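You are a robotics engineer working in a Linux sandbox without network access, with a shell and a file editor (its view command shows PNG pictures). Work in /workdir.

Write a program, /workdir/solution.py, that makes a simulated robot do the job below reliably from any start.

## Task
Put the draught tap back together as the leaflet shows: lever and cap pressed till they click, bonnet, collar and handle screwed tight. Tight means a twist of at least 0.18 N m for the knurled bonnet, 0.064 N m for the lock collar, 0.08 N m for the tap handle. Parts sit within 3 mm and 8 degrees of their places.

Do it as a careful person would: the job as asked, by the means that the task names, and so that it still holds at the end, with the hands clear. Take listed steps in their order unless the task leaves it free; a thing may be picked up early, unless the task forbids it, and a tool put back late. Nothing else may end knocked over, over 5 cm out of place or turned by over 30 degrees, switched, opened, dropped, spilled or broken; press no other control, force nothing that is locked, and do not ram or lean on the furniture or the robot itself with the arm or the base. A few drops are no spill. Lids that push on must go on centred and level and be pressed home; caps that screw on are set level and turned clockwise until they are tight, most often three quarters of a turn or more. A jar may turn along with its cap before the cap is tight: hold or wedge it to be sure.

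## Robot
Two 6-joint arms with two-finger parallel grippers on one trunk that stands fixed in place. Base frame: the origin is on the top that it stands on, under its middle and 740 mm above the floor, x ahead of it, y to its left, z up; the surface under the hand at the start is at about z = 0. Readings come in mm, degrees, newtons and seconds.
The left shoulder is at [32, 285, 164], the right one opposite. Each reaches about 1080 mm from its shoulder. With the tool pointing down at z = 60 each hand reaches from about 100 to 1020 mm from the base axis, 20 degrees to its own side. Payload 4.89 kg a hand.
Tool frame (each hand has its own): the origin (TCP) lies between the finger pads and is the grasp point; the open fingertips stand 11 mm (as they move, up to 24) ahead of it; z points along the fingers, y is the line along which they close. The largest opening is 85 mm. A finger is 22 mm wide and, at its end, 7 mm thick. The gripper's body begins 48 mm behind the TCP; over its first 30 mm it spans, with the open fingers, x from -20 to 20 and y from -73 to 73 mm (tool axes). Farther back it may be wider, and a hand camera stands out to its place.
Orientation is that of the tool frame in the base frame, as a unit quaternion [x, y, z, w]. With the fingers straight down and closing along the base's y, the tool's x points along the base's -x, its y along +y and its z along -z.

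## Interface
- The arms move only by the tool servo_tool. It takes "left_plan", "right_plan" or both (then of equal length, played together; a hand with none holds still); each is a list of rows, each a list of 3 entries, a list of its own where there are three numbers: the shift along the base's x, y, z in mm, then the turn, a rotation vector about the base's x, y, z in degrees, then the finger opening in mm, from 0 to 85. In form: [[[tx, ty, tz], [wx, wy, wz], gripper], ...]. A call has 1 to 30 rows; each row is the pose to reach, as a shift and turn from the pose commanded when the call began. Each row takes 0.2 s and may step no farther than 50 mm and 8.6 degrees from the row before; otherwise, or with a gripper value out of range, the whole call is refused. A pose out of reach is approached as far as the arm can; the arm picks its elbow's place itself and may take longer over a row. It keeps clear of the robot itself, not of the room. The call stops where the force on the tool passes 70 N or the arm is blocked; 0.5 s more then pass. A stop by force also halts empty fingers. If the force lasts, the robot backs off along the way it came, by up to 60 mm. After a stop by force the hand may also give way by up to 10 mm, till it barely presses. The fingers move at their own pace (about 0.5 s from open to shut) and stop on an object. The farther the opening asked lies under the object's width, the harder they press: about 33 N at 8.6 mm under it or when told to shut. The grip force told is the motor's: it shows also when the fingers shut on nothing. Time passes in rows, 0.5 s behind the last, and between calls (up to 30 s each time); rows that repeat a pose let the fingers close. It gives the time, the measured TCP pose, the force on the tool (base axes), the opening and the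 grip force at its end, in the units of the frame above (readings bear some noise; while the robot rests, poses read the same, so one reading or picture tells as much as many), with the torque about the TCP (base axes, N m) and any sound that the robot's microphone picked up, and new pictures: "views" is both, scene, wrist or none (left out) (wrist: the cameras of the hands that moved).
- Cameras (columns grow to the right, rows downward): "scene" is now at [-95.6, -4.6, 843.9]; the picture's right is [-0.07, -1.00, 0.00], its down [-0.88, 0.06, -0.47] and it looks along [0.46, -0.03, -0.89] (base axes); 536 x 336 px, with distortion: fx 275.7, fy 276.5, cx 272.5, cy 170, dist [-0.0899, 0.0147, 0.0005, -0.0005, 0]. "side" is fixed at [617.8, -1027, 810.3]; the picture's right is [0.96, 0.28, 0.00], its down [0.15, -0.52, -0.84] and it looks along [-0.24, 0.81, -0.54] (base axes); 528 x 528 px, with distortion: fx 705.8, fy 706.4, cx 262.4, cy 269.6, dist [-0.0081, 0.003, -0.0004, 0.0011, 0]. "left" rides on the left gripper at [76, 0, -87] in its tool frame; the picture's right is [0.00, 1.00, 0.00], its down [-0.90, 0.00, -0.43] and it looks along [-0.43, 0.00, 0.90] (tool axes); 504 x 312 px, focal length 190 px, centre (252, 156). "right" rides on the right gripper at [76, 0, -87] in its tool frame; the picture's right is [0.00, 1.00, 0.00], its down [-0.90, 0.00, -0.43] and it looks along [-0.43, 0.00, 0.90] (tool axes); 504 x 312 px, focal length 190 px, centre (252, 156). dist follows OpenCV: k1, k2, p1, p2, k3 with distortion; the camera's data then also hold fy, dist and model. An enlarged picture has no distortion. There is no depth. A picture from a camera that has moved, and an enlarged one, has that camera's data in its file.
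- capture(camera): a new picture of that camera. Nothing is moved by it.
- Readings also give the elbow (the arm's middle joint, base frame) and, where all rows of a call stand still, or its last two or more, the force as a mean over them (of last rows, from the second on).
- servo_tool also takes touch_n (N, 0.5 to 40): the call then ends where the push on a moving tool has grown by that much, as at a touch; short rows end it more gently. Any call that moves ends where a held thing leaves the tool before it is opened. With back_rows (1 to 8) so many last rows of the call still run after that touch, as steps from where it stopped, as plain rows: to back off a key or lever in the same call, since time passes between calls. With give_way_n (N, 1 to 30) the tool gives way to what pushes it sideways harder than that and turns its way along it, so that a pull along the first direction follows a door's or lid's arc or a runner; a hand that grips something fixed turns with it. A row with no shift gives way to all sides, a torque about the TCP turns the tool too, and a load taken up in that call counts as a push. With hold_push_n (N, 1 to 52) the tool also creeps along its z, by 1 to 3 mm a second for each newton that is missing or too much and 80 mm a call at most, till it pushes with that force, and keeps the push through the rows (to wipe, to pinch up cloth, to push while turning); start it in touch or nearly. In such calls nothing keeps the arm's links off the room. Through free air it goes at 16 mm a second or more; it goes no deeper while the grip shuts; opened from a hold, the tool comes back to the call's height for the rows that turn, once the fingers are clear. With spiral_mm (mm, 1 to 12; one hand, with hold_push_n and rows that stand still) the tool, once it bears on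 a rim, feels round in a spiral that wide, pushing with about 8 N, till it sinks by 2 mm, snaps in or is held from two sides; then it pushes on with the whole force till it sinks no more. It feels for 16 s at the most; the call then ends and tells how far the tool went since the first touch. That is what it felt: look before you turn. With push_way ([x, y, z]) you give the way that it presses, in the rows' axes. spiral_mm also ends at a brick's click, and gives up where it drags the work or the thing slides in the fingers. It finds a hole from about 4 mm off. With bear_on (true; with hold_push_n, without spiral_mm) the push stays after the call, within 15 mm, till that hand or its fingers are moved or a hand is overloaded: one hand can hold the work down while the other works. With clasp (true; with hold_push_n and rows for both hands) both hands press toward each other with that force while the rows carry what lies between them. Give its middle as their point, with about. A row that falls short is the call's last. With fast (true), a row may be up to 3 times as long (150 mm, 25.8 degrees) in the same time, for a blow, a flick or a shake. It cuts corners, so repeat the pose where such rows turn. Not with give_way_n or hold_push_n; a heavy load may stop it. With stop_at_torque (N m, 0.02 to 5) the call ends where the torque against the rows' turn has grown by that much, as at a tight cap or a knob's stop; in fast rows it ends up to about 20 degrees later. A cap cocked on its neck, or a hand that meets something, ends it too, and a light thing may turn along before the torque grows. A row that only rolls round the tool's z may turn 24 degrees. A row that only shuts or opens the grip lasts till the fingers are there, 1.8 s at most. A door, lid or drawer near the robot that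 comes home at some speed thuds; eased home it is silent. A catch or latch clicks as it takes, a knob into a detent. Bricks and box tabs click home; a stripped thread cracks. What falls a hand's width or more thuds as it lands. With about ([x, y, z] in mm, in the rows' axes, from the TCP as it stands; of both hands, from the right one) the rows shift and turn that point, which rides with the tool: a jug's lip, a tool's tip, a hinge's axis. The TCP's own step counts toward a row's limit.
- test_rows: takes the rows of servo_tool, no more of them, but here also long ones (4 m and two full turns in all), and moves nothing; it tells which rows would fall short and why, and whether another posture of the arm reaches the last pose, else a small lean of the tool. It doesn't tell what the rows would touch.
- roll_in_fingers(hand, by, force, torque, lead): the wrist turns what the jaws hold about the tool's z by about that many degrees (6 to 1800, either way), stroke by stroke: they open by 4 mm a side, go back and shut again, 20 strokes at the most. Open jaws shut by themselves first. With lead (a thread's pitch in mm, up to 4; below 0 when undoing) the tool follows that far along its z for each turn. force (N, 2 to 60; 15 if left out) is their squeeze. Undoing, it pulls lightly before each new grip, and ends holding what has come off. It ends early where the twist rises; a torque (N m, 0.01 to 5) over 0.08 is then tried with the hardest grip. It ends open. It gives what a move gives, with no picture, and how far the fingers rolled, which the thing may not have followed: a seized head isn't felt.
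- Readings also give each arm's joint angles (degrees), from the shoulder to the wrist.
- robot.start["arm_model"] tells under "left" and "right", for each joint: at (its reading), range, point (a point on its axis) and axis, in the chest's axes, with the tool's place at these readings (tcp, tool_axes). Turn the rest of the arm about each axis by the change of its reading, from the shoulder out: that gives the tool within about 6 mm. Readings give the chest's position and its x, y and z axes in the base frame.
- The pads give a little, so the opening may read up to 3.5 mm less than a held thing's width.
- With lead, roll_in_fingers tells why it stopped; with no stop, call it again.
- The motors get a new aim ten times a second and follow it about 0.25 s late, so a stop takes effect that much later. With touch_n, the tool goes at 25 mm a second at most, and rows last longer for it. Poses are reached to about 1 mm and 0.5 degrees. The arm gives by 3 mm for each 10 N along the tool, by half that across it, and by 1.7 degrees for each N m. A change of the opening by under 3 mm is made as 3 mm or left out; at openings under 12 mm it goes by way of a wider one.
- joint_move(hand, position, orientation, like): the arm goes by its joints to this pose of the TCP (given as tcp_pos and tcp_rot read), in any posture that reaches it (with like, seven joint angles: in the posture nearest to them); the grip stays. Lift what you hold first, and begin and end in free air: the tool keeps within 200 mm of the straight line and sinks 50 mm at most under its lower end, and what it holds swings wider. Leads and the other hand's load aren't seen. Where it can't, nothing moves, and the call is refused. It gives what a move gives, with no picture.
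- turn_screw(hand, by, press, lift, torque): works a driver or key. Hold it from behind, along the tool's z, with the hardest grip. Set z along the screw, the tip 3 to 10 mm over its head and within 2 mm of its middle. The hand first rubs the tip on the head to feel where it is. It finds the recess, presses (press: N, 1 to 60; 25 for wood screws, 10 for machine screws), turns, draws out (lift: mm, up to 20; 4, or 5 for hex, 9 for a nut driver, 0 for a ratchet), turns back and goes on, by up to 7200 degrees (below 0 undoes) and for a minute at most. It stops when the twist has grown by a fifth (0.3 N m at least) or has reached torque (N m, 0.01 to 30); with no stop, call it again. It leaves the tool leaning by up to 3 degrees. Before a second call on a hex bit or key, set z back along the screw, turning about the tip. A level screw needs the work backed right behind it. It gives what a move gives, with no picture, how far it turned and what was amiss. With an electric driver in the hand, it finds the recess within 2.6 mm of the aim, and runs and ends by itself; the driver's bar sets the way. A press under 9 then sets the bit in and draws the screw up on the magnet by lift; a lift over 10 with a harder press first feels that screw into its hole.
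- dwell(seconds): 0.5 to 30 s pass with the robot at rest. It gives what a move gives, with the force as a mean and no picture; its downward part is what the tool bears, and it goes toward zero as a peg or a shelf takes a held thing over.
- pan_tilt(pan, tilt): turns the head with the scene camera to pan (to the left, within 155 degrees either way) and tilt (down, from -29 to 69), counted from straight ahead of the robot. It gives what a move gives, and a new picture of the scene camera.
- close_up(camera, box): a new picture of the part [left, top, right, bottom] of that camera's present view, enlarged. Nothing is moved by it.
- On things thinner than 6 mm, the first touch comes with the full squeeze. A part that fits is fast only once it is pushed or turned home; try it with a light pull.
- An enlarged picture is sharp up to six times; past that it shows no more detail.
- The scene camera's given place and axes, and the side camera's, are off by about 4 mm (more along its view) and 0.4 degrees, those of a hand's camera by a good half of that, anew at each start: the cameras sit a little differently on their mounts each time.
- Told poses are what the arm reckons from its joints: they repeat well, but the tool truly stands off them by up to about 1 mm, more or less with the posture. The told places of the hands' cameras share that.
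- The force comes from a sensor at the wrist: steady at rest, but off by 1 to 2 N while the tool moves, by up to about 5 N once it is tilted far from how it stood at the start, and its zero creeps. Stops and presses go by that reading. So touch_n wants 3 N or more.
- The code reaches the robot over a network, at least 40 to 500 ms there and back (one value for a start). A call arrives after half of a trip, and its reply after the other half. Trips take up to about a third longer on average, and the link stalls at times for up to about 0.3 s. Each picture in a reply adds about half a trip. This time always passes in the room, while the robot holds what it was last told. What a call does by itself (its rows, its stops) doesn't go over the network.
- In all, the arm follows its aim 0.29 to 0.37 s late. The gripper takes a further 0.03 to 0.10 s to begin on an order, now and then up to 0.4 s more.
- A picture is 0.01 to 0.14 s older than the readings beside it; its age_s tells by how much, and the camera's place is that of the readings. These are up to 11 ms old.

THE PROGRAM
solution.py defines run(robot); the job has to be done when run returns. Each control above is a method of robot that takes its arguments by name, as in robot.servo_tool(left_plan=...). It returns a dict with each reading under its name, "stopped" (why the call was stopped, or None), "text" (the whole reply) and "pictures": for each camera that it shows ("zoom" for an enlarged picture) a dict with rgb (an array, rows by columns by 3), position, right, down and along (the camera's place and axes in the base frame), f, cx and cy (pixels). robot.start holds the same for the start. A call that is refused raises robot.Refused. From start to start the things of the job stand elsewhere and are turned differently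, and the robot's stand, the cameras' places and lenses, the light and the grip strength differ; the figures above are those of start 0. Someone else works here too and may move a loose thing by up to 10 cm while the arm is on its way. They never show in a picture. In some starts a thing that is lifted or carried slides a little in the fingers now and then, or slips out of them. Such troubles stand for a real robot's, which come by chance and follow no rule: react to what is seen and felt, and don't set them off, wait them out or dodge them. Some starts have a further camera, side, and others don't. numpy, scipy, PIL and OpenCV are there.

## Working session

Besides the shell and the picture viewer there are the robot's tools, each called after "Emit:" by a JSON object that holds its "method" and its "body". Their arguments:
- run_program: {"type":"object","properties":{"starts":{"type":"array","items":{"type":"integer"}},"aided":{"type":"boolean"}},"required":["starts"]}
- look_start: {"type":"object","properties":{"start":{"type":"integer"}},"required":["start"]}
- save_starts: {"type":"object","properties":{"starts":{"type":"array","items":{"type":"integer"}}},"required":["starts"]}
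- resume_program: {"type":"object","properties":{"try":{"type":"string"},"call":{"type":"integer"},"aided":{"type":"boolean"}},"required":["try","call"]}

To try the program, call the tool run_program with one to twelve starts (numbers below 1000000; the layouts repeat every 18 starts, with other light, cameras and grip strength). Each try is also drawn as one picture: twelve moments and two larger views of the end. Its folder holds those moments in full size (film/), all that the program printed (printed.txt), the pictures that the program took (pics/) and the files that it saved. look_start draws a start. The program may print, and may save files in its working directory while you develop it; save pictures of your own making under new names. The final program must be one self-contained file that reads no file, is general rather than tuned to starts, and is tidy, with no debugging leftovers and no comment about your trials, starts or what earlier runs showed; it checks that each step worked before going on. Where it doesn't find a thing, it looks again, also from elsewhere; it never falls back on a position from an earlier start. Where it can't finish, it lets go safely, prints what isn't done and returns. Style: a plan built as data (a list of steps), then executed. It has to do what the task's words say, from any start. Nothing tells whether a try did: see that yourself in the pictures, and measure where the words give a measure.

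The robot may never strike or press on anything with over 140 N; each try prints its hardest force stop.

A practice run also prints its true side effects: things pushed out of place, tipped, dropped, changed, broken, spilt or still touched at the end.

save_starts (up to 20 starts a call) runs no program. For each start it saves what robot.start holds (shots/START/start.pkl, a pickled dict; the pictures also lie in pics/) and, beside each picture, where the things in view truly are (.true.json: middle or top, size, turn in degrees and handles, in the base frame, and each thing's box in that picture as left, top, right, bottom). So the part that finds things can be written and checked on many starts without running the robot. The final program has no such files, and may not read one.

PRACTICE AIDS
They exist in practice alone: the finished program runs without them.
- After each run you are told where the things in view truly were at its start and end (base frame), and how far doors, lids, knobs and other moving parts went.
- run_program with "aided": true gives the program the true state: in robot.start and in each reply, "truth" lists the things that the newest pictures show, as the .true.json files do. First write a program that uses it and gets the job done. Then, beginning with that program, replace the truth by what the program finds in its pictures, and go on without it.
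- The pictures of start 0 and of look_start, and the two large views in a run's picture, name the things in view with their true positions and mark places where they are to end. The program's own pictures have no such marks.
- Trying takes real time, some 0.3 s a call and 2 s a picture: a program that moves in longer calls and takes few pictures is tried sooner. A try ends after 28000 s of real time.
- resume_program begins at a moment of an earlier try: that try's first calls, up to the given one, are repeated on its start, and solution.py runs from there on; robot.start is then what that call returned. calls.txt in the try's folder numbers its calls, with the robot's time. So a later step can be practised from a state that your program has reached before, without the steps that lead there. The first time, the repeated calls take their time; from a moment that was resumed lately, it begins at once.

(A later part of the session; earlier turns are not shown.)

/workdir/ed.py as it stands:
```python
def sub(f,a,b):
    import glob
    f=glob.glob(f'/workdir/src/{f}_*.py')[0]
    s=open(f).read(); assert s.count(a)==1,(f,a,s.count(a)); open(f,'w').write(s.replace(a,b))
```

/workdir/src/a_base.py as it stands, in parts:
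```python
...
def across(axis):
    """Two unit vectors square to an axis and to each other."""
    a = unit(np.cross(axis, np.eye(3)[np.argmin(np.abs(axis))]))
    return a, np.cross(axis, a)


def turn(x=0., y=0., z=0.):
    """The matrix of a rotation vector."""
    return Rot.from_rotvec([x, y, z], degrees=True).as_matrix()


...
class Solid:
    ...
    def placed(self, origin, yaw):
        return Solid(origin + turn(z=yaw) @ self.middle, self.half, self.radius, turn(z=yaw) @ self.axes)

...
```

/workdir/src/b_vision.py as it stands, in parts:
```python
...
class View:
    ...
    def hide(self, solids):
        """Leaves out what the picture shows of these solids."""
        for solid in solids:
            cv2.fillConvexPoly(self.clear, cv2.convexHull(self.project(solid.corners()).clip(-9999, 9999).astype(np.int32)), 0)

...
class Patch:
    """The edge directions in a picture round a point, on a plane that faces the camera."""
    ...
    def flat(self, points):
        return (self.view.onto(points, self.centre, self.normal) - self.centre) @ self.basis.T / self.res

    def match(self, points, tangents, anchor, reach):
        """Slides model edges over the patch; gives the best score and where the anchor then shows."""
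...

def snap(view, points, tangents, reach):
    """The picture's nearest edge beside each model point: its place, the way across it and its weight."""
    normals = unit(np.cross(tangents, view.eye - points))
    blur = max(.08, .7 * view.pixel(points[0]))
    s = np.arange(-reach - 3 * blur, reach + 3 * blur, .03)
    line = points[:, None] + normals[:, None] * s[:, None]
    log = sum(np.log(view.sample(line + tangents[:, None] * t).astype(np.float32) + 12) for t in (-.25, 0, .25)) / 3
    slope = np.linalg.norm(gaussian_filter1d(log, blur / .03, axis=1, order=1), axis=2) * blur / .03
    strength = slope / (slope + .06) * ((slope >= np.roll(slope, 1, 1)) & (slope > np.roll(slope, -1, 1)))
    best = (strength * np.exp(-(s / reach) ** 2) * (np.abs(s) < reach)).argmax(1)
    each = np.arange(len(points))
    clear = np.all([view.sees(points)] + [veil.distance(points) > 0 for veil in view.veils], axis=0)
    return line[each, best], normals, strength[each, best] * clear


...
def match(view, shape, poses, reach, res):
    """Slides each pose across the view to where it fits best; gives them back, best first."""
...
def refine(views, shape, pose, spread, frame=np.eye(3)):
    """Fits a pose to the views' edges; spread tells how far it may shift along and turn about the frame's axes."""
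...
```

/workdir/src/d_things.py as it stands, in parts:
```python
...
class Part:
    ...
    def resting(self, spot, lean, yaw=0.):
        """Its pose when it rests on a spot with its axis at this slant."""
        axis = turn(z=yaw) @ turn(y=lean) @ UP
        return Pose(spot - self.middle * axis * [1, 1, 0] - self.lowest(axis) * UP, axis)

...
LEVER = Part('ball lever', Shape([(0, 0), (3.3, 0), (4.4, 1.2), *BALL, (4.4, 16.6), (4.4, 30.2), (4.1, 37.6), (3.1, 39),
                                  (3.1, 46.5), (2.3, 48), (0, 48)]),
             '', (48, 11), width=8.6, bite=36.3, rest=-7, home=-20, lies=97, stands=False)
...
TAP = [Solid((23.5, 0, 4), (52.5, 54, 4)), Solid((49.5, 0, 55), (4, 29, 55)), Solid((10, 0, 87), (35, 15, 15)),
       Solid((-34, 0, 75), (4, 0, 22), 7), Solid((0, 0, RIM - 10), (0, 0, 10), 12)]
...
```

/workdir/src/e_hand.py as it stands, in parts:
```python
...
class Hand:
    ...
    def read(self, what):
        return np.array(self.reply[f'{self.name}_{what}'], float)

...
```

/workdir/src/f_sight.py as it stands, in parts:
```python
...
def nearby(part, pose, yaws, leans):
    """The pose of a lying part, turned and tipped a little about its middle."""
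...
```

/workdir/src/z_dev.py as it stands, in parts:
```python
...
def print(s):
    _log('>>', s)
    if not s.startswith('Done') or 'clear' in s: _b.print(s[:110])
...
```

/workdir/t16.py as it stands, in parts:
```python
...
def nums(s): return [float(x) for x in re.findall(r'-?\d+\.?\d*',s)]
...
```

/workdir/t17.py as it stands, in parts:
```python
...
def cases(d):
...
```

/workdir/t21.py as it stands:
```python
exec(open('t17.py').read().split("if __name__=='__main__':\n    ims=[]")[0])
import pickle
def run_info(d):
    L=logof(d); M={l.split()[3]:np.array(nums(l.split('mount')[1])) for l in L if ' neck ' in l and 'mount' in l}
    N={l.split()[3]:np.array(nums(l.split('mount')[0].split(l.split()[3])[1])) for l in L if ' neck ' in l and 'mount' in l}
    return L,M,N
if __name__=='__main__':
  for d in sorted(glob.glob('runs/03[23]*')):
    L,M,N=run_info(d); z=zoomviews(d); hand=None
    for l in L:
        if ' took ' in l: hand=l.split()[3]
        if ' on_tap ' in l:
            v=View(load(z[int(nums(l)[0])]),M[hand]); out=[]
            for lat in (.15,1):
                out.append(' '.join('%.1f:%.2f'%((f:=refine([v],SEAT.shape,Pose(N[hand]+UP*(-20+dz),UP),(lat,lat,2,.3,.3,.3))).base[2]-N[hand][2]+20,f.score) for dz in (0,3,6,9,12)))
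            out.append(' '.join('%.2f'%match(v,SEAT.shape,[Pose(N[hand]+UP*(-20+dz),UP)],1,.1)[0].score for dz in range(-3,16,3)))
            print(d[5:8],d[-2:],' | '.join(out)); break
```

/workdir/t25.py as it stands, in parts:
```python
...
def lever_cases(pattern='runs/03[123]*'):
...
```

```bash
cd /workdir && cat > e5.py <<'E'
from ed import sub
sub('b', '''def snap(view, points, tangents, reach):''', '''def boldness(view, shape, pose):
    """How much busier the picture is within a shape's outline than round it."""
    patch = Patch(view, pose.at(shape.height / 2), np.hypot(shape.radius, shape.height / 2) + 7, .25)
    ring = np.array([turn(z=a)[0, :2] for a in range(0, 360, 20)]) @ across(pose.axis)
    rings = [(patch.flat(pose.at(h) + r * ring) + patch.n).astype(np.int32) for r, h in shape.p]
    busy = np.hypot(*patch.field)
    outside = np.ones(busy.shape, np.uint8)
    for pair in zip(rings, rings[1:]):
        cv2.fillConvexPoly(outside, cv2.convexHull(np.vstack(pair)), 0)
    away = cv2.distanceTransform(outside, cv2.DIST_L2, 3) * patch.res
    return busy[away == 0].mean() - busy[(away > 1.5) & (away < 5)].mean()


def snap(view, points, tangents, reach):''')
E
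python e5.py; cat > t26.py <<'E'
exec(open('t25.py').read().split("if __name__=='__main__':\n  for name")[0])
def cands(view,part,spot,reach):
    on_end = [part.resting(spot, lean) for lean in (0, 180)]
    lying = [part.resting(spot, part.lies, yaw) for yaw in range(0, 360, 9)]
    out=[]
    for poses in (on_end, lying) if part.stands else (lying,):
        o=[]
        for rough in match(view, part.shape, poses, reach, .7)[:3]:
            close = match(view, part.shape, nearby(part, rough, (-4, -2, 0, 2, 4), (0,16,-16)), 3, .25)[0]
            o.append((close.score,refine([view], part.shape, close, (2, 2, 4, 1, 1, 3)).score,boldness(view,part.shape,close)))
        out.append(max(o))
        if out[-1][0]>.5 and poses is on_end: break
    return out
R={}
for name,v,spot,reach,at in lever_cases(): R.setdefault(('lever',at is not None),[]).append(cands(v,LEVER,spot,reach)[0])
for d in sorted(glob.glob('runs/03[23]*')):
    L,M,N=run_info(d)
    for f,v,part,spot,reach,res in cases(d):
        if part is LEVER: continue
        v.hide([x.placed(N['right']*[1,1,0],0) for x in TAP[1:]])
        true=res!='None' and nums(res)[3]<10
        c=cands(v,part,spot,reach)
        R.setdefault((part.name,true),[]).extend(c[:1] if true else c)
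for k,x in sorted(R.items()):
    x=np.array(x); s=(x[:,0]+x[:,2])/2
    print(k,len(x),'min',x.min(0),'max',x.max(0),'(close+bold)/2',np.sort(s)[:4] if k[1] else np.sort(s)[-4:])
E
python t26.py
```

```text
('ball seat', False) 20 min [ 0.04  0.1  -0.05] max [0.62 0.63 0.25] (close+bold)/2 [0.28 0.28 0.32 0.34]
('ball seat', True) 20 min [0.8  0.5  0.19] max [0.85 0.76 0.3 ] (close+bold)/2 [0.5  0.53 0.54 0.54]
('bearing cup', False) 4 min [0.03 0.06 0.  ] max [0.53 0.43 0.11] (close+bold)/2 [0.01 0.03 0.26 0.32]
('bearing cup', True) 12 min [0.66 0.4  0.26] max [0.72 0.74 0.3 ] (close+bold)/2 [0.46 0.47 0.47 0.48]
('bonnet', False) 12 min [ 0.02  0.04 -0.02] max [0.41 0.34 0.04] (close+bold)/2 [0.18 0.2  0.2  0.21]
('bonnet', True) 13 min [0.52 0.33 0.3 ] max [0.62 0.55 0.37] (close+bold)/2 [0.42 0.42 0.43 0.44]
('cap', True) 11 min [0.7  0.68 0.18] max [0.82 0.78 0.25] (close+bold)/2 [0.47 0.47 0.47 0.47]
('handle', True) 10 min [0.67 0.43 0.27] max [0.78 0.63 0.3 ] (close+bold)/2 [0.48 0.48 0.48 0.5 ]
('lever', False) 32 min [ 0.13  0.07 -0.06] max [0.36 0.25 0.25] (close+bold)/2 [0.19 0.22 0.24 0.26]
('lever', True) 33 min [0.26 0.17 0.32] max [0.47 0.57 0.45] (close+bold)/2 [0.3  0.31 0.32 0.32]
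('lock collar', False) 8 min [0.24 0.1  0.05] max [0.53 0.43 0.15] (close+bold)/2 [0.25 0.28 0.29 0.32]
('lock collar', True) 11 min [0.74 0.59 0.25] max [0.85 0.76 0.34] (close+bold)/2 [0.5  0.53 0.54 0.54]
```

```bash
cd /workdir && ls && wc -l src/*.py && cat build.sh && cat src/a_base.py src/b_vision.py
```

```text
build.sh
dbg.py
e1.py
e2.py
e3.py
e4.py
e5.py
ed.py
geo.py
h.py
last.py
layouts.pkl
lg.sh
lib0.py
main.py
mont.py
ov.py
pics
runs
shapes.py
shots
solution.py
src
start0
t1.py
t10.py
t11.py
t12.py
t13.py
t14.py
t15.py
t16.py
t17.py
t18.py
t19.py
t2.py
t20.py
t21.py
t22.py
t23.py
t24.py
t25.py
t26.py
t3.py
t4.py
t5.py
t6.py
t7.py
t8.py
t9.py
v
vis0.py
x_flex.py
x_self.py
x_shapes.py
   65 src/a_base.py
  214 src/b_vision.py
  115 src/c_map.py
  132 src/d_things.py
  220 src/e_hand.py
   74 src/f_sight.py
  496 src/g_job.py
   79 src/z_dev.py
 1395 total
#!/bin/bash
cd /workdir
if [ "$1" = final ]; then cat src/[a-g]_*.py > solution.py; else cat src/[a-g]_*.py src/z_dev.py $2 > solution.py; fi
python -c "import ast;ast.parse(open('solution.py').read())" && wc -l solution.py
"""Puts a draught tap back together: seat, lever, cup, bonnet, collar, handle and cap, in the leaflet's order.

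Lengths are in mm, angles in degrees, forces in N and torques in N m, all in the robot's base frame.
"""
from contextlib import suppress
from dataclasses import dataclass
from itertools import product

import cv2
import numpy as np
from scipy.ndimage import gaussian_filter1d
from scipy.optimize import least_squares
from scipy.spatial.transform import Rotation as Rot

# ---------------------------------------------------------------- geometry

UP = np.array([0., 0., 1.])


def unit(v):
    v = np.asarray(v, float)
    return v / np.maximum(np.linalg.norm(v, axis=-1, keepdims=True), 1e-9)


def across(axis):
    """Two unit vectors square to an axis and to each other."""
    a = unit(np.cross(axis, np.eye(3)[np.argmin(np.abs(axis))]))
    return a, np.cross(axis, a)


def turn(x=0., y=0., z=0.):
    """The matrix of a rotation vector."""
    return Rot.from_rotvec([x, y, z], degrees=True).as_matrix()


def slant(axis):
    """The angle of a direction from the upright."""
    return np.degrees(np.arccos(np.clip(axis[2], -1, 1)))


def bearing(v):
    return np.degrees(np.arctan2(v[1], v[0]))


class Solid:
    """A block, swollen sideways by a radius; with no width and no depth it is a cylinder."""

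    def __init__(self, middle, half, radius=0., axes=np.eye(3)):
        self.middle, self.half, self.radius, self.axes = np.array(middle, float), np.array(half, float), radius, axes

    def placed(self, origin, yaw):
        return Solid(origin + turn(z=yaw) @ self.middle, self.half, self.radius, turn(z=yaw) @ self.axes)

    def distance(self, points):
        q = np.abs((points - self.middle) @ self.axes) - self.half
        side = np.hypot(np.maximum(q[..., 0], 0), np.maximum(q[..., 1], 0)) - self.radius
        side += np.minimum(np.maximum(q[..., 0], q[..., 1]), 0)
        return np.hypot(np.maximum(side, 0), np.maximum(q[..., 2], 0)) + np.minimum(np.maximum(side, q[..., 2]), 0)

    def corners(self):
        ring = [turn(z=a)[0] * self.radius for a in range(0, 360, 30)]
        local = [np.multiply(signs, self.half) + r for signs in product((-1, 1), repeat=3) for r in ring]
        return self.middle + np.array(local) @ self.axes.T


# ---------------------------------------------------------------- vision

FAIR, LIKELY, GOOD = .22, .25, .42   # how well a shape's edges must fit a picture


class View:
    """A picture with its camera; mount is the camera's error (mm and degrees, in its own axes)."""

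    def __init__(self, pic, mount=np.zeros(6)):
        self.pic, self.rgb, self.dist = pic, np.ascontiguousarray(pic['rgb']), pic.get('dist')
        told = np.array([pic['right'], pic['down'], pic['along']], float).T
        self.eye = np.array(pic['position'], float) + told @ mount[:3]
        self.axes = told @ Rot.from_rotvec(mount[3:], degrees=True).as_matrix()
        self.f = np.array([pic['f'], pic.get('fy', pic['f'])], float)
        self.c, self.veils = np.array([pic['cx'], pic['cy']], float), []
        self.clear = np.pad(np.ones(np.subtract(self.rgb.shape[:2], 6), np.uint8), 3)

    def hide(self, solids):
        """Leaves out what the picture shows of these solids."""
        for solid in solids:
            cv2.fillConvexPoly(self.clear, cv2.convexHull(self.project(solid.corners()).clip(-9999, 9999).astype(np.int32)), 0)

    def pixel(self, point):
        """The length that a pixel covers at a point."""
        return np.linalg.norm(self.eye - point) / self.f[0]

    def project(self, points):
        q = (np.asarray(points, float) - self.eye) @ self.axes
        xy = q[..., :2] / np.maximum(q[..., 2:], 1e-3)
        if self.dist is not None:
            r2 = np.minimum((xy ** 2).sum(-1, keepdims=True), 2.5)
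            xy = xy * (1 + self.dist[0] * r2 + self.dist[1] * r2 ** 2)
        return self.c + self.f * xy

    def sees(self, points):
        uv = self.project(points).clip(0, np.array(self.rgb.shape[1::-1]) - 1).astype(int)
        return self.clear[uv[..., 1], uv[..., 0]] > 0

    def sample(self, points):
        uv = (self.project(points) - .5).astype(np.float32)
        return cv2.remap(self.rgb, uv[..., 0], uv[..., 1], cv2.INTER_LINEAR, borderMode=cv2.BORDER_REPLICATE)

    def onto(self, points, origin, normal=UP):
        """Where the lines of sight through the points meet a plane."""
        d = np.asarray(points, float) - self.eye
        return self.eye + d * (((origin - self.eye) @ normal) / (d @ normal))[..., None]


class Shape:
    """A turned part, given by its closed outline of (radius, height), anticlockwise."""

    def __init__(self, outline, faint=()):
        self.p = np.array(outline, float)
        self.step = np.roll(self.p, -1, 0) - self.p
        self.normal = unit(self.step[:, ::-1] * [1, -1])
        self.sharp = (self.normal * np.roll(self.normal, 1, 0)).sum(1) < .88
        self.sharp[list(faint)] = False
        self.radius, self.low, self.height = self.p[:, 0].max(), self.p[:, 1].min(), self.p[:, 1].max()
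        solid = np.zeros((int((self.height - self.low) * 10) + 9, int(self.radius * 10) + 5), np.uint8)
        cv2.fillPoly(solid, [np.round((self.p - [0, self.low - .4]) * 10).astype(np.int32)], 1)
        self.solid = cv2.erode(solid, np.ones((3, 3), np.uint8)) > 0

    def edges(self, base, axis, eye, gap=.6):
        """Points and tangents of the creases and outlines that show from the eye."""
        frame = np.array([*across(axis), axis])
        e = frame @ (eye - base)
        far, toward = np.hypot(e[0], e[1]) + 1e-6, np.arctan2(e[1], e[0])
        offset = self.normal[:, 1] * (e[2] - self.p[:, 1]) - self.normal[:, 0] * self.p[:, 0]
        points, tangents = [], []
        for i, (r, z) in enumerate(self.p):
            t = np.linspace(0, 2 * np.pi, int(2 * np.pi * r / gap), endpoint=False)
            front = [self.normal[k, 0] * far * np.cos(t - toward) + offset[k] > 0 for k in (i - 1, i)]
            t = t[(front[0] != front[1]) | (self.sharp[i] & front[0])]
            points.append(np.c_[r * np.cos(t), r * np.sin(t), z + 0 * t])
            tangents.append(np.c_[-np.sin(t), np.cos(t), 0 * t])
            if r + self.step[i, 0] / 2 > .5 and abs(offset[i]) < abs(self.normal[i, 0]) * far:
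                n = max(1, int(np.linalg.norm(self.step[i]) / gap))
                line = self.p[i] + np.outer((np.arange(n) + .5) / n, self.step[i])
                for t in toward + np.arccos(-offset[i] / (self.normal[i, 0] * far)) * np.array([1, -1]):
                    side = np.array([[np.cos(t), np.sin(t), 0], [0, 0, 1]])
                    points.append(line @ side)
                    tangents.append(np.tile(unit(self.step[i]) @ side, (n, 1)))
        points, tangents = np.vstack(points), np.vstack(tangents)
        ray = points[:, None] + unit(e - points)[:, None] * np.arange(.5, 45, .7)[:, None]
        col = np.minimum(np.hypot(ray[..., 0], ray[..., 1]) * 10 + .5, self.solid.shape[1] - 1).astype(int)
        row = np.clip((ray[..., 2] - self.low + .45) * 10, 0, self.solid.shape[0] - 1).astype(int)
        shown = ~self.solid[row, col].any(1)
        return base + points[shown] @ frame, tangents[shown] @ frame


class Patch:
    """The edge directions in a picture round a point, on a plane that faces the camera."""

    def __init__(self, view, centre, half, res):
        self.view, self.centre, self.res, self.n = view, np.asarray(centre, float), res, int(half / res)
        self.normal = unit(view.eye - centre)
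        self.basis = np.array(across(self.normal))
        ticks = np.arange(-self.n, self.n + 1) * res
        grid = self.centre + np.stack(np.meshgrid(ticks, ticks), -1) @ self.basis
        blur = max(res, .7 * view.pixel(centre))
        log = cv2.GaussianBlur(np.log(view.sample(grid).astype(np.float32) + 12), (0, 0), blur / res)
        gx, gy = cv2.Sobel(log, -1, 1, 0) * (blur / res / 8), cv2.Sobel(log, -1, 0, 1) * (blur / res / 8)
        size = np.sqrt((gx * gx + gy * gy).mean(2)) + 1e-6
        weight = view.sees(grid) / (size * (size + .04))
        self.field = ((gy * gy - gx * gx).mean(2) * weight, -2 * (gx * gy).mean(2) * weight)

    def flat(self, points):
        return (self.view.onto(points, self.centre, self.normal) - self.centre) @ self.basis.T / self.res

    def match(self, points, tangents, anchor, reach):
        """Slides model edges over the patch; gives the best score and where the anchor then shows."""
        at = self.flat(points)
        d = self.flat(points + .1 * tangents) - at
        twice, at = 2 * np.arctan2(d[:, 1], d[:, 0]), at - self.flat(anchor)
        m = int(np.abs(at).max()) + 2
        cell, part = np.floor(at).astype(int) + m, at - np.floor(at)
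        score = 0
        for field, value in zip(self.field, (np.cos(twice), np.sin(twice))):
            kernel = np.zeros((2 * m + 1, 2 * m + 1), np.float32)
            for dx, dy in np.ndindex(2, 2):
                share = np.abs((1 - dx - part[:, 0]) * (1 - dy - part[:, 1]))
                np.add.at(kernel, (cell[:, 1] + dy, cell[:, 0] + dx), share * value / len(at))
            score = score + cv2.filter2D(field.astype(np.float32), -1, kernel, borderType=cv2.BORDER_CONSTANT)
        k = min(self.n, int(reach / self.res))
        score = score[self.n - k:self.n + k + 1, self.n - k:self.n + k + 1]
        y, x = np.unravel_index(score.argmax(), score.shape)
        return float(score[y, x]), self.centre + (np.array([x, y]) - k) * self.res @ self.basis


def boldness(view, shape, pose):
    """How much busier the picture is within a shape's outline than round it."""
    patch = Patch(view, pose.at(shape.height / 2), np.hypot(shape.radius, shape.height / 2) + 7, .25)
    ring = np.array([turn(z=a)[0, :2] for a in range(0, 360, 20)]) @ across(pose.axis)
    rings = [(patch.flat(pose.at(h) + r * ring) + patch.n).astype(np.int32) for r, h in shape.p]
    busy = np.hypot(*patch.field)
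    outside = np.ones(busy.shape, np.uint8)
    for pair in zip(rings, rings[1:]):
        cv2.fillConvexPoly(outside, cv2.convexHull(np.vstack(pair)), 0)
    away = cv2.distanceTransform(outside, cv2.DIST_L2, 3) * patch.res
    return busy[away == 0].mean() - busy[(away > 1.5) & (away < 5)].mean()


def snap(view, points, tangents, reach):
    """The picture's nearest edge beside each model point: its place, the way across it and its weight."""
    normals = unit(np.cross(tangents, view.eye - points))
    blur = max(.08, .7 * view.pixel(points[0]))
    s = np.arange(-reach - 3 * blur, reach + 3 * blur, .03)
    line = points[:, None] + normals[:, None] * s[:, None]
    log = sum(np.log(view.sample(line + tangents[:, None] * t).astype(np.float32) + 12) for t in (-.25, 0, .25)) / 3
    slope = np.linalg.norm(gaussian_filter1d(log, blur / .03, axis=1, order=1), axis=2) * blur / .03
    strength = slope / (slope + .06) * ((slope >= np.roll(slope, 1, 1)) & (slope > np.roll(slope, -1, 1)))
    best = (strength * np.exp(-(s / reach) ** 2) * (np.abs(s) < reach)).argmax(1)
    each = np.arange(len(points))
    clear = np.all([view.sees(points)] + [veil.distance(points) > 0 for veil in view.veils], axis=0)
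    return line[each, best], normals, strength[each, best] * clear


@dataclass
class Pose:
    """A turned part's place: the middle of its base, and its axis from there."""
    base: np.ndarray
    axis: np.ndarray
    score: float = 0.

    def at(self, height):
        return self.base + height * self.axis

    def out_of(self, pos, rot):
        return Pose(pos + rot @ self.base, rot @ self.axis, self.score)

    def into(self, pos, rot):
        return Pose((self.base - pos) @ rot, self.axis @ rot, self.score)


def match(view, shape, poses, reach, res):
    """Slides each pose across the view to where it fits best; gives them back, best first."""
    middle = (shape.low + shape.height) / 2
    half = reach + np.hypot(shape.radius, shape.height - middle) + 3
    patch, found = Patch(view, poses[0].at(middle), half, res), []
    for pose in poses:
        anchor = pose.at(middle)
        score, seen = patch.match(*shape.edges(pose.base, pose.axis, view.eye), anchor, reach)
        found.append(Pose(pose.base + view.onto(seen, anchor) - anchor, pose.axis, score))
    return sorted(found, key=lambda pose: -pose.score)


def refine(views, shape, pose, spread, frame=np.eye(3)):
    """Fits a pose to the views' edges; spread tells how far it may shift along and turn about the frame's axes."""
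    middle, x = (shape.low + shape.height) / 2, np.zeros(6)

    def changed(y):
        axis = turn(*frame @ y[3:]) @ pose.axis
        return pose.at(middle) + frame @ y[:3] - middle * axis, axis

    for reach in (.8, .5, .3):
        base, axis = changed(x)
        edges = [shape.edges(base, axis, view.eye) for view in views]
        seen = [(points, *snap(view, points, tangents, reach)) for view, (points, tangents) in zip(views, edges)]
        points, found, normals, weight = (np.concatenate(a) for a in zip(*seen))

        def miss(y):
            b, a = changed(y)
            return ((b + Rot.from_rotvec(np.cross(axis, a)).apply(points - base) - found) * normals).sum(1)

        x = least_squares(lambda y: np.r_[miss(y) * weight / .15, 3 * y / spread], x, loss='soft_l1').x
    return Pose(*changed(x), float((weight * np.exp(-(miss(x) / .2) ** 2)).mean()))


def meeting(eyes, points):
    """The point nearest to the lines of sight from the eyes through the points."""
    sideways = [np.eye(3) - np.outer(d, d) for d in unit(np.subtract(points, eyes))]
    return np.linalg.solve(sum(sideways), sum(m @ eye for m, eye in zip(sideways, eyes)))
```

```bash
cd /workdir && cat src/c_map.py src/d_things.py
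```

```text
def tints(pixels, ground):
    """Which pixels have which tint, given the colour of the table."""
    r, g, b = np.moveaxis(pixels + np.float32(4), -1, 0)
    light, grey = (r + g + b) / (np.sum(ground) + 12), np.maximum(r, b) < 1.4 * np.minimum(r, b)
    return {'blue': (b > 1.7 * r) & (b > 1.25 * g), 'yellow': (r > 1.7 * b) & (g > 1.4 * b) & (r > g), 'red': r > 1.8 * g,
            'white': grey & (light > 1.1), 'black': grey & (light < .65)}


@dataclass
class Blob:
    """Something small that stands out from the table."""
    spot: np.ndarray
    yaw: float
    length: float
    width: float
    cut: bool
    tints: dict

    def at(self, point):
        return np.hypot(*(point - self.spot)[:2]) < 10 + min(self.length, 50) / 2

    def solid(self):
        if self.spot[2] > 40:
            return Solid(self.spot * [1, 1, 0] + 53 * UP, (0, 0, 53), 14)
        return Solid(self.spot, ((self.length - self.width) / 2, 0, 9), self.width / 2, turn(z=self.yaw))

    def likeness(self, part):
        t = self.tints
        chrome = 1 - t['blue'] - t['yellow'] - t['red'] - 5 * max(0, t['white'] - .55, t['black'] - .6)
        off = (np.array([self.length, self.width]) - part.looks) / (.3 * np.array(part.looks) + 3)
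        off = np.maximum(off, 0) if self.cut else off
        return t.get(part.tint, chrome) / (1 + off @ off) * (.5 if self.cut and self.length < .7 * part.looks[0] else 1)


class Map:
    """Views from one eye, laid flat on the table with one cell for each mm."""
    CORNER, SIZE = np.array([-100., -600.]), (850, 1200)

    def __init__(self, views):
        self.view = views[0]
        cells = np.dstack([*np.indices(self.SIZE) + self.CORNER[:, None, None], np.zeros(self.SIZE)])
        self.rgb, self.seen = np.zeros((*self.SIZE, 3), np.uint8), np.zeros(self.SIZE, bool)
        for view in views:
            seen = view.sees(cells)
            self.rgb[seen] = view.sample(cells)[seen]
            self.seen |= seen
        r, g, b = np.log(cv2.GaussianBlur(self.rgb.astype(np.float32), (0, 0), 1.2) + 12).transpose(2, 0, 1)
        green, warm = g - (r + b) / 2, r - b
        table = self.seen & (green > .07)
        off = np.hypot((green - np.median(green[table])) / .12, (warm - np.median(warm[table])) / .4)
        self.foreign = np.clip(2.5 * off - 1, 0, 1) * self.seen

    def cells(self, points):
        return self.view.onto(points, 0 * UP)[..., :2] - self.CORNER

    def bare(self, point):
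        """Whether the bare table shows all round a point."""
        row, col = np.maximum(self.cells(point).astype(int), 12)
        box = np.s_[row - 12:row + 12, col - 12:col + 12]
        return self.seen[box].sum() == 24 * 24 and self.foreign[box].mean() < .05

    def cover(self, solids, shape=SIZE, offset=0, scale=1):
        """The cells that solids hide from the eye."""
        mask = np.zeros(shape, np.uint8)
        for solid in solids:
            corners = solid.corners()
            corners[:, 2] = np.minimum(corners[:, 2], self.view.eye[2] - 60)
            hull = cv2.convexHull(((self.cells(corners) + offset)[:, ::-1] * 4 / scale).astype(np.int32))
            cv2.fillConvexPoly(mask, hull, 1, shift=2)
        return mask

    def find(self, model, yaws, reach, taken):
        """Where a model's outline best parts the table from what stands on it; gives its place and yaw."""
        origin, near = np.r_[self.CORNER + np.array(self.SIZE) / 2, 0], np.inf
        for scale in (4, 2):
            foreign = cv2.resize(self.foreign, None, fx=1 / scale, fy=1 / scale, interpolation=cv2.INTER_AREA)
            spots = np.dstack(np.indices(foreign.shape)) * scale + self.CORNER + (scale - 1) / 2
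            allowed = np.linalg.norm(spots - origin[:2], axis=2) < near
            allowed &= self.cover(taken, foreign.shape, scale=scale) == 0
            n, band, tries = np.array(reach) // scale, np.ones((7, 7), np.uint8), []
            for yaw in yaws:
                solids = [solid.placed(origin, yaw) for solid in model]
                mask = self.cover(solids, tuple(2 * n + 1), n * scale - self.cells(origin), scale)
                inner, outer = mask - cv2.erode(mask, band), cv2.dilate(mask, band) - mask
                kernel = (inner / inner.sum() - outer / outer.sum()).astype(np.float32)
                score = cv2.filter2D(foreign, -1, kernel) * allowed
                tries.append((score.max(), yaw, *spots[np.unravel_index(score.argmax(), score.shape)]))
            score, yaw, *place = max(tries)
            origin, near, yaws = np.array([*place, 0.]), 25, yaw + np.arange(-5, 5.5)
        return (origin, yaw) if score > .5 else None

    def blobs(self, printed, plain):
        """The small things in view: none on the printed solids, and only coloured ones on the plain solids."""
        grow = np.ones((11, 11), np.uint8)
        blind = cv2.dilate(self.cover(printed) | ~self.seen, grow) > 0
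        covered = blind | (cv2.dilate(self.cover(plain), grow) > 0)
        colours = tints(self.rgb, 0)
        coloured = (colours['blue'] | colours['yellow'] | colours['red']) & ~blind
        mask = ((self.foreign > .5) & ~covered | coloured).astype(np.uint8)
        _, labels, stats, middles = cv2.connectedComponentsWithStats(cv2.morphologyEx(mask, cv2.MORPH_CLOSE, grow[:3, :3]))
        found = []
        for i, (col, row, w, h, area) in enumerate(stats):
            box = np.s_[max(0, row - 9):row + h + 9, max(0, col - 9):col + w + 9]
            own, table = labels[box] == i, (self.foreign[box] < .5) & self.seen[box]
            if i == 0 or not 50 < area < 5000 or not table.any():
                continue
            _, sides, angle = cv2.minAreaRect(np.argwhere(own).astype(np.float32))
            shares = {k: m.mean() for k, m in tints(self.rgb[box][own], np.median(self.rgb[box][table], axis=0)).items()}
            spot = self.view.onto(np.r_[middles[i][::-1] + self.CORNER, 0], UP * (64 if shares['red'] > .5 else 9))
            cut = cv2.dilate(covered[box].astype(np.uint8), grow[:3, :3])[own].any()
            if max(sides) < (200 if shares['red'] > .5 else 80):
                found.append(Blob(spot, angle + 90 * (sides[1] > sides[0]), max(sides), min(sides), cut, shares))
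        return found


# ---------------------------------------------------------------- the things

@dataclass
class Part:
    name: str
    shape: Shape
    tint: str           # '' for chrome
    looks: tuple        # length and width from afar
    width: float        # between the fingers
    bite: float         # how far from its base the fingertips take it
    rest: float         # its base over the neck's rim when it has been set on
    home: float         # the same when it is home
    tight: float = 0.   # the twist that counts as tight
    lies: float = 90.   # the slant of its axis when it lies on its side
    stands: bool = True

    @property
    def middle(self):
        return self.shape.height / 2

    def span(self, axis):
        """Its width between the fingers, given its axis in the tool's frame."""
        return self.shape.height if abs(axis[1]) > .7 else self.width

    def lowest(self, axis):
        """The height of its lowest point over its base."""
        r, h = self.shape.p.T
        return (h * axis[2] - r * np.hypot(*axis[:2])).min()

    def resting(self, spot, lean, yaw=0.):
        """Its pose when it rests on a spot with its axis at this slant."""
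        axis = turn(z=yaw) @ turn(y=lean) @ UP
        return Pose(spot - self.middle * axis * [1, 1, 0] - self.lowest(axis) * UP, axis)

    def balls(self, pose):
        """Balls (x, y, z, radius) that stand for it."""
        heights = np.linspace(4, self.shape.height - 4, int(self.shape.height / 12) + 1)
        ring = [(self.shape.radius - 4) * turn(z=a)[0, :2] @ across(pose.axis) for a in range(0, 360, 60)]
        return np.array([[*pose.at(h) + out, 5] for h in heights for out in ring])


BALL = [(7.5 * np.cos(a), 11.6 + 7.5 * np.sin(a)) for a in np.radians(np.linspace(-54, 41, 7))]
NECK = Shape([(0, -22), (12, -22), (12, -.8), (11.4, 0), (10.05, 0), (9.2, -1.5), (9.2, -20), (0, -20)], faint=[1, 2])
SEAT = Part('ball seat', Shape([(5.2, 0), (8.7, 0), (8.7, 9), (7.5, 9), (5.2, 6)]),
            'white', (21, 19), width=17, bite=4, rest=-4, home=-20)
LEVER = Part('ball lever', Shape([(0, 0), (3.3, 0), (4.4, 1.2), *BALL, (4.4, 16.6), (4.4, 30.2), (4.1, 37.6), (3.1, 39),
                                  (3.1, 46.5), (2.3, 48), (0, 48)]),
             '', (48, 11), width=8.6, bite=36.3, rest=-7, home=-20, lies=97, stands=False)
CUP = Part('bearing cup', Shape([(4.8, 0), (8.7, 0), (8.7, 8.2), (8, 9), (5.5, 9), (4.8, 8.2)]),
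           'blue', (22, 20), width=17, bite=4.5, rest=-3, home=-3)
BONNET = Part('bonnet', Shape([(12.2, 0), (15, 0), (15, 12), (14, 15.8), (10.5, 17.6), (5.7, 18), (5.7, 15), (12.2, 15)]),
              '', (29, 28), width=30, bite=2, rest=-2.5, home=-9.4, tight=.18)
COLLAR = Part('lock collar', Shape([(4.7, 0), (9.2, 0), (10, .8), (10, 8.2), (9.2, 9), (5.5, 9), (4.7, 8.2)]),
              'yellow', (24, 22), width=20, bite=2, rest=16.8, home=10.9, tight=.064)
HANDLE = Part('handle', Shape([(0, 0), (7.6, 0), (7.7, 12), (8.5, 35), (10.4, 60), (11.7, 80), (11.6, 87.8), (4.8, 87.8),
                               (4.8, 95), (3.8, 96), (0, 96)]),
              'red', (80, 30), width=23, bite=55, rest=27.2, home=19.5, tight=.08, lies=87.5)
CAP = Part('cap', Shape([(0, 9), (5, 9), (5, 0), (11.9, 0), (11.9, 13.6), (10.7, 15.2), (6.6, 18.2), (0, 18.7)]),
           'black', (23, 21), width=24, bite=4, rest=109.5, home=108.2)

RIM, PITCH = 119.3, 1.5
TAP = [Solid((23.5, 0, 4), (52.5, 54, 4)), Solid((49.5, 0, 55), (4, 29, 55)), Solid((10, 0, 87), (35, 15, 15)),
       Solid((-34, 0, 75), (4, 0, 22), 7), Solid((0, 0, RIM - 10), (0, 0, 10), 12)]
BOARD = [Solid((0, 0, 5), (70, 35, 5)), Solid((-35, 0, 18), (0, 0, 9), 12), Solid((35, 0, 18), (0, 0, 9), 12)]
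LEAFLET = [Solid((96, 0, 133), (166, 212, 5), axes=turn(y=-54))]
MAST = [Solid((0, 0, 50), (0, 0, 50), 50), Solid((-5, 0, 120), (65, 26, 18)), Solid((-25, 0, 270), (0, 0, 150), 20, turn(y=-8))]
TRUNK = [Solid(s.middle, s.half, s.radius + 12, s.axes) for s in MAST] + [Solid((40, y, 90), (0, 0, 90), 75) for y in (420, -420)]
FIXTURES = {'leaflet': (LEAFLET, range(-44, 45, 4), (90, 240)), 'tap': (TAP, range(0, 360, 10), (130, 130)),
            'board': (BOARD, range(0, 180, 6), (130, 130))}


class Room:
    """What is known to stand on the table."""

    def __init__(self):
        self.places, self.blobs, self.stack, self.level = {}, [], [], 0.

    def fixture(self, *names):
        return [solid.placed(*self.places[name]) for name in names if name in self.places for solid in FIXTURES[name][0]]

    def solids(self, but=None):
        """Everything that could be in the way, except the small thing at one spot."""
        blobs = [blob.solid() for blob in self.blobs if but is None or not blob.at(but)]
        return MAST + self.fixture(*FIXTURES) + self.stack + blobs

    def floor(self, spot):
        """The spot of the table, the board or the tap's plate that is under a point."""
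        spot = spot * [1, 1, 0]
        plates = [self.fixture(name)[0] for name in ('tap', 'board') if name in self.places]
        raised = [2 * plate.half[2] for plate in plates if plate.distance(spot + UP) < 0]
        return spot + UP * (self.level + max(raised, default=0))

    def settle(self, part, pose):
        """The pose of rest that is nearest to a pose that was seen."""
        lean = next((rest for rest in (0, part.lies, 180) if abs(rest - slant(pose.axis)) < 8), slant(pose.axis))
        foot, middle = pose.base[2] + part.lowest(pose.axis), pose.at(part.middle)
        reach = np.hypot(*pose.axis[:2]) * part.middle + 4
        floors = [self.floor(middle + reach * turn(z=a)[0])[2] for a in range(0, 360, 30)]
        floor = min(floors, key=lambda z: abs(z - foot))
        return part.resting(np.r_[middle[:2], np.clip(foot, floor - .6, floor + .6)], lean, bearing(pose.axis))

    def in_sight(self, eye, point, solids):
        line = point + np.outer(np.arange(14, np.linalg.norm(eye - point), 6), unit(eye - point))
        return min(solid.distance(line).min() for solid in solids) > 9

    def take_in(self, chart):
        """Adds the fixtures that a map shows for the first time, and renews the small things that it covers."""
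        for name, (model, yaws, reach) in FIXTURES.items():
            place = name not in self.places and chart.find(model, yaws, reach, MAST + self.fixture(*FIXTURES))
            if place:
                self.places[name] = place
        printed, plain = TRUNK + self.fixture('leaflet') + self.stack, self.fixture('tap', 'board')
        fresh = chart.blobs(printed, plain)
        self.blobs = fresh + [old for old in self.blobs
                              if not chart.bare(old.spot) and not any(new.at(old.spot) for new in fresh)]

    def note(self, part, pose):
        """Puts a part that was seen closely in the place of what was known there."""
        middle, lying = pose.at(part.middle), abs(pose.axis[2]) < .7
        size = (part.shape.height if lying else 2 * part.shape.radius), 2 * part.shape.radius
        shares = {tint: float(tint == part.tint) for tint in ('blue', 'yellow', 'red', 'white', 'black')}
        self.blobs = [blob for blob in self.blobs if not blob.at(middle)]
        self.blobs.append(Blob(middle, bearing(pose.axis), max(size), min(size), False, shares))

    def align(self, neck):
        """Shifts all that is known so that the tap's neck is where it was measured."""
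        by, self.level = (neck - self.places['tap'][0]) * [1, 1, 0], neck[2] - RIM
        self.places = {name: (origin + by, yaw) for name, (origin, yaw) in self.places.items()}
        for blob in self.blobs:
            blob.spot = blob.spot + by
```

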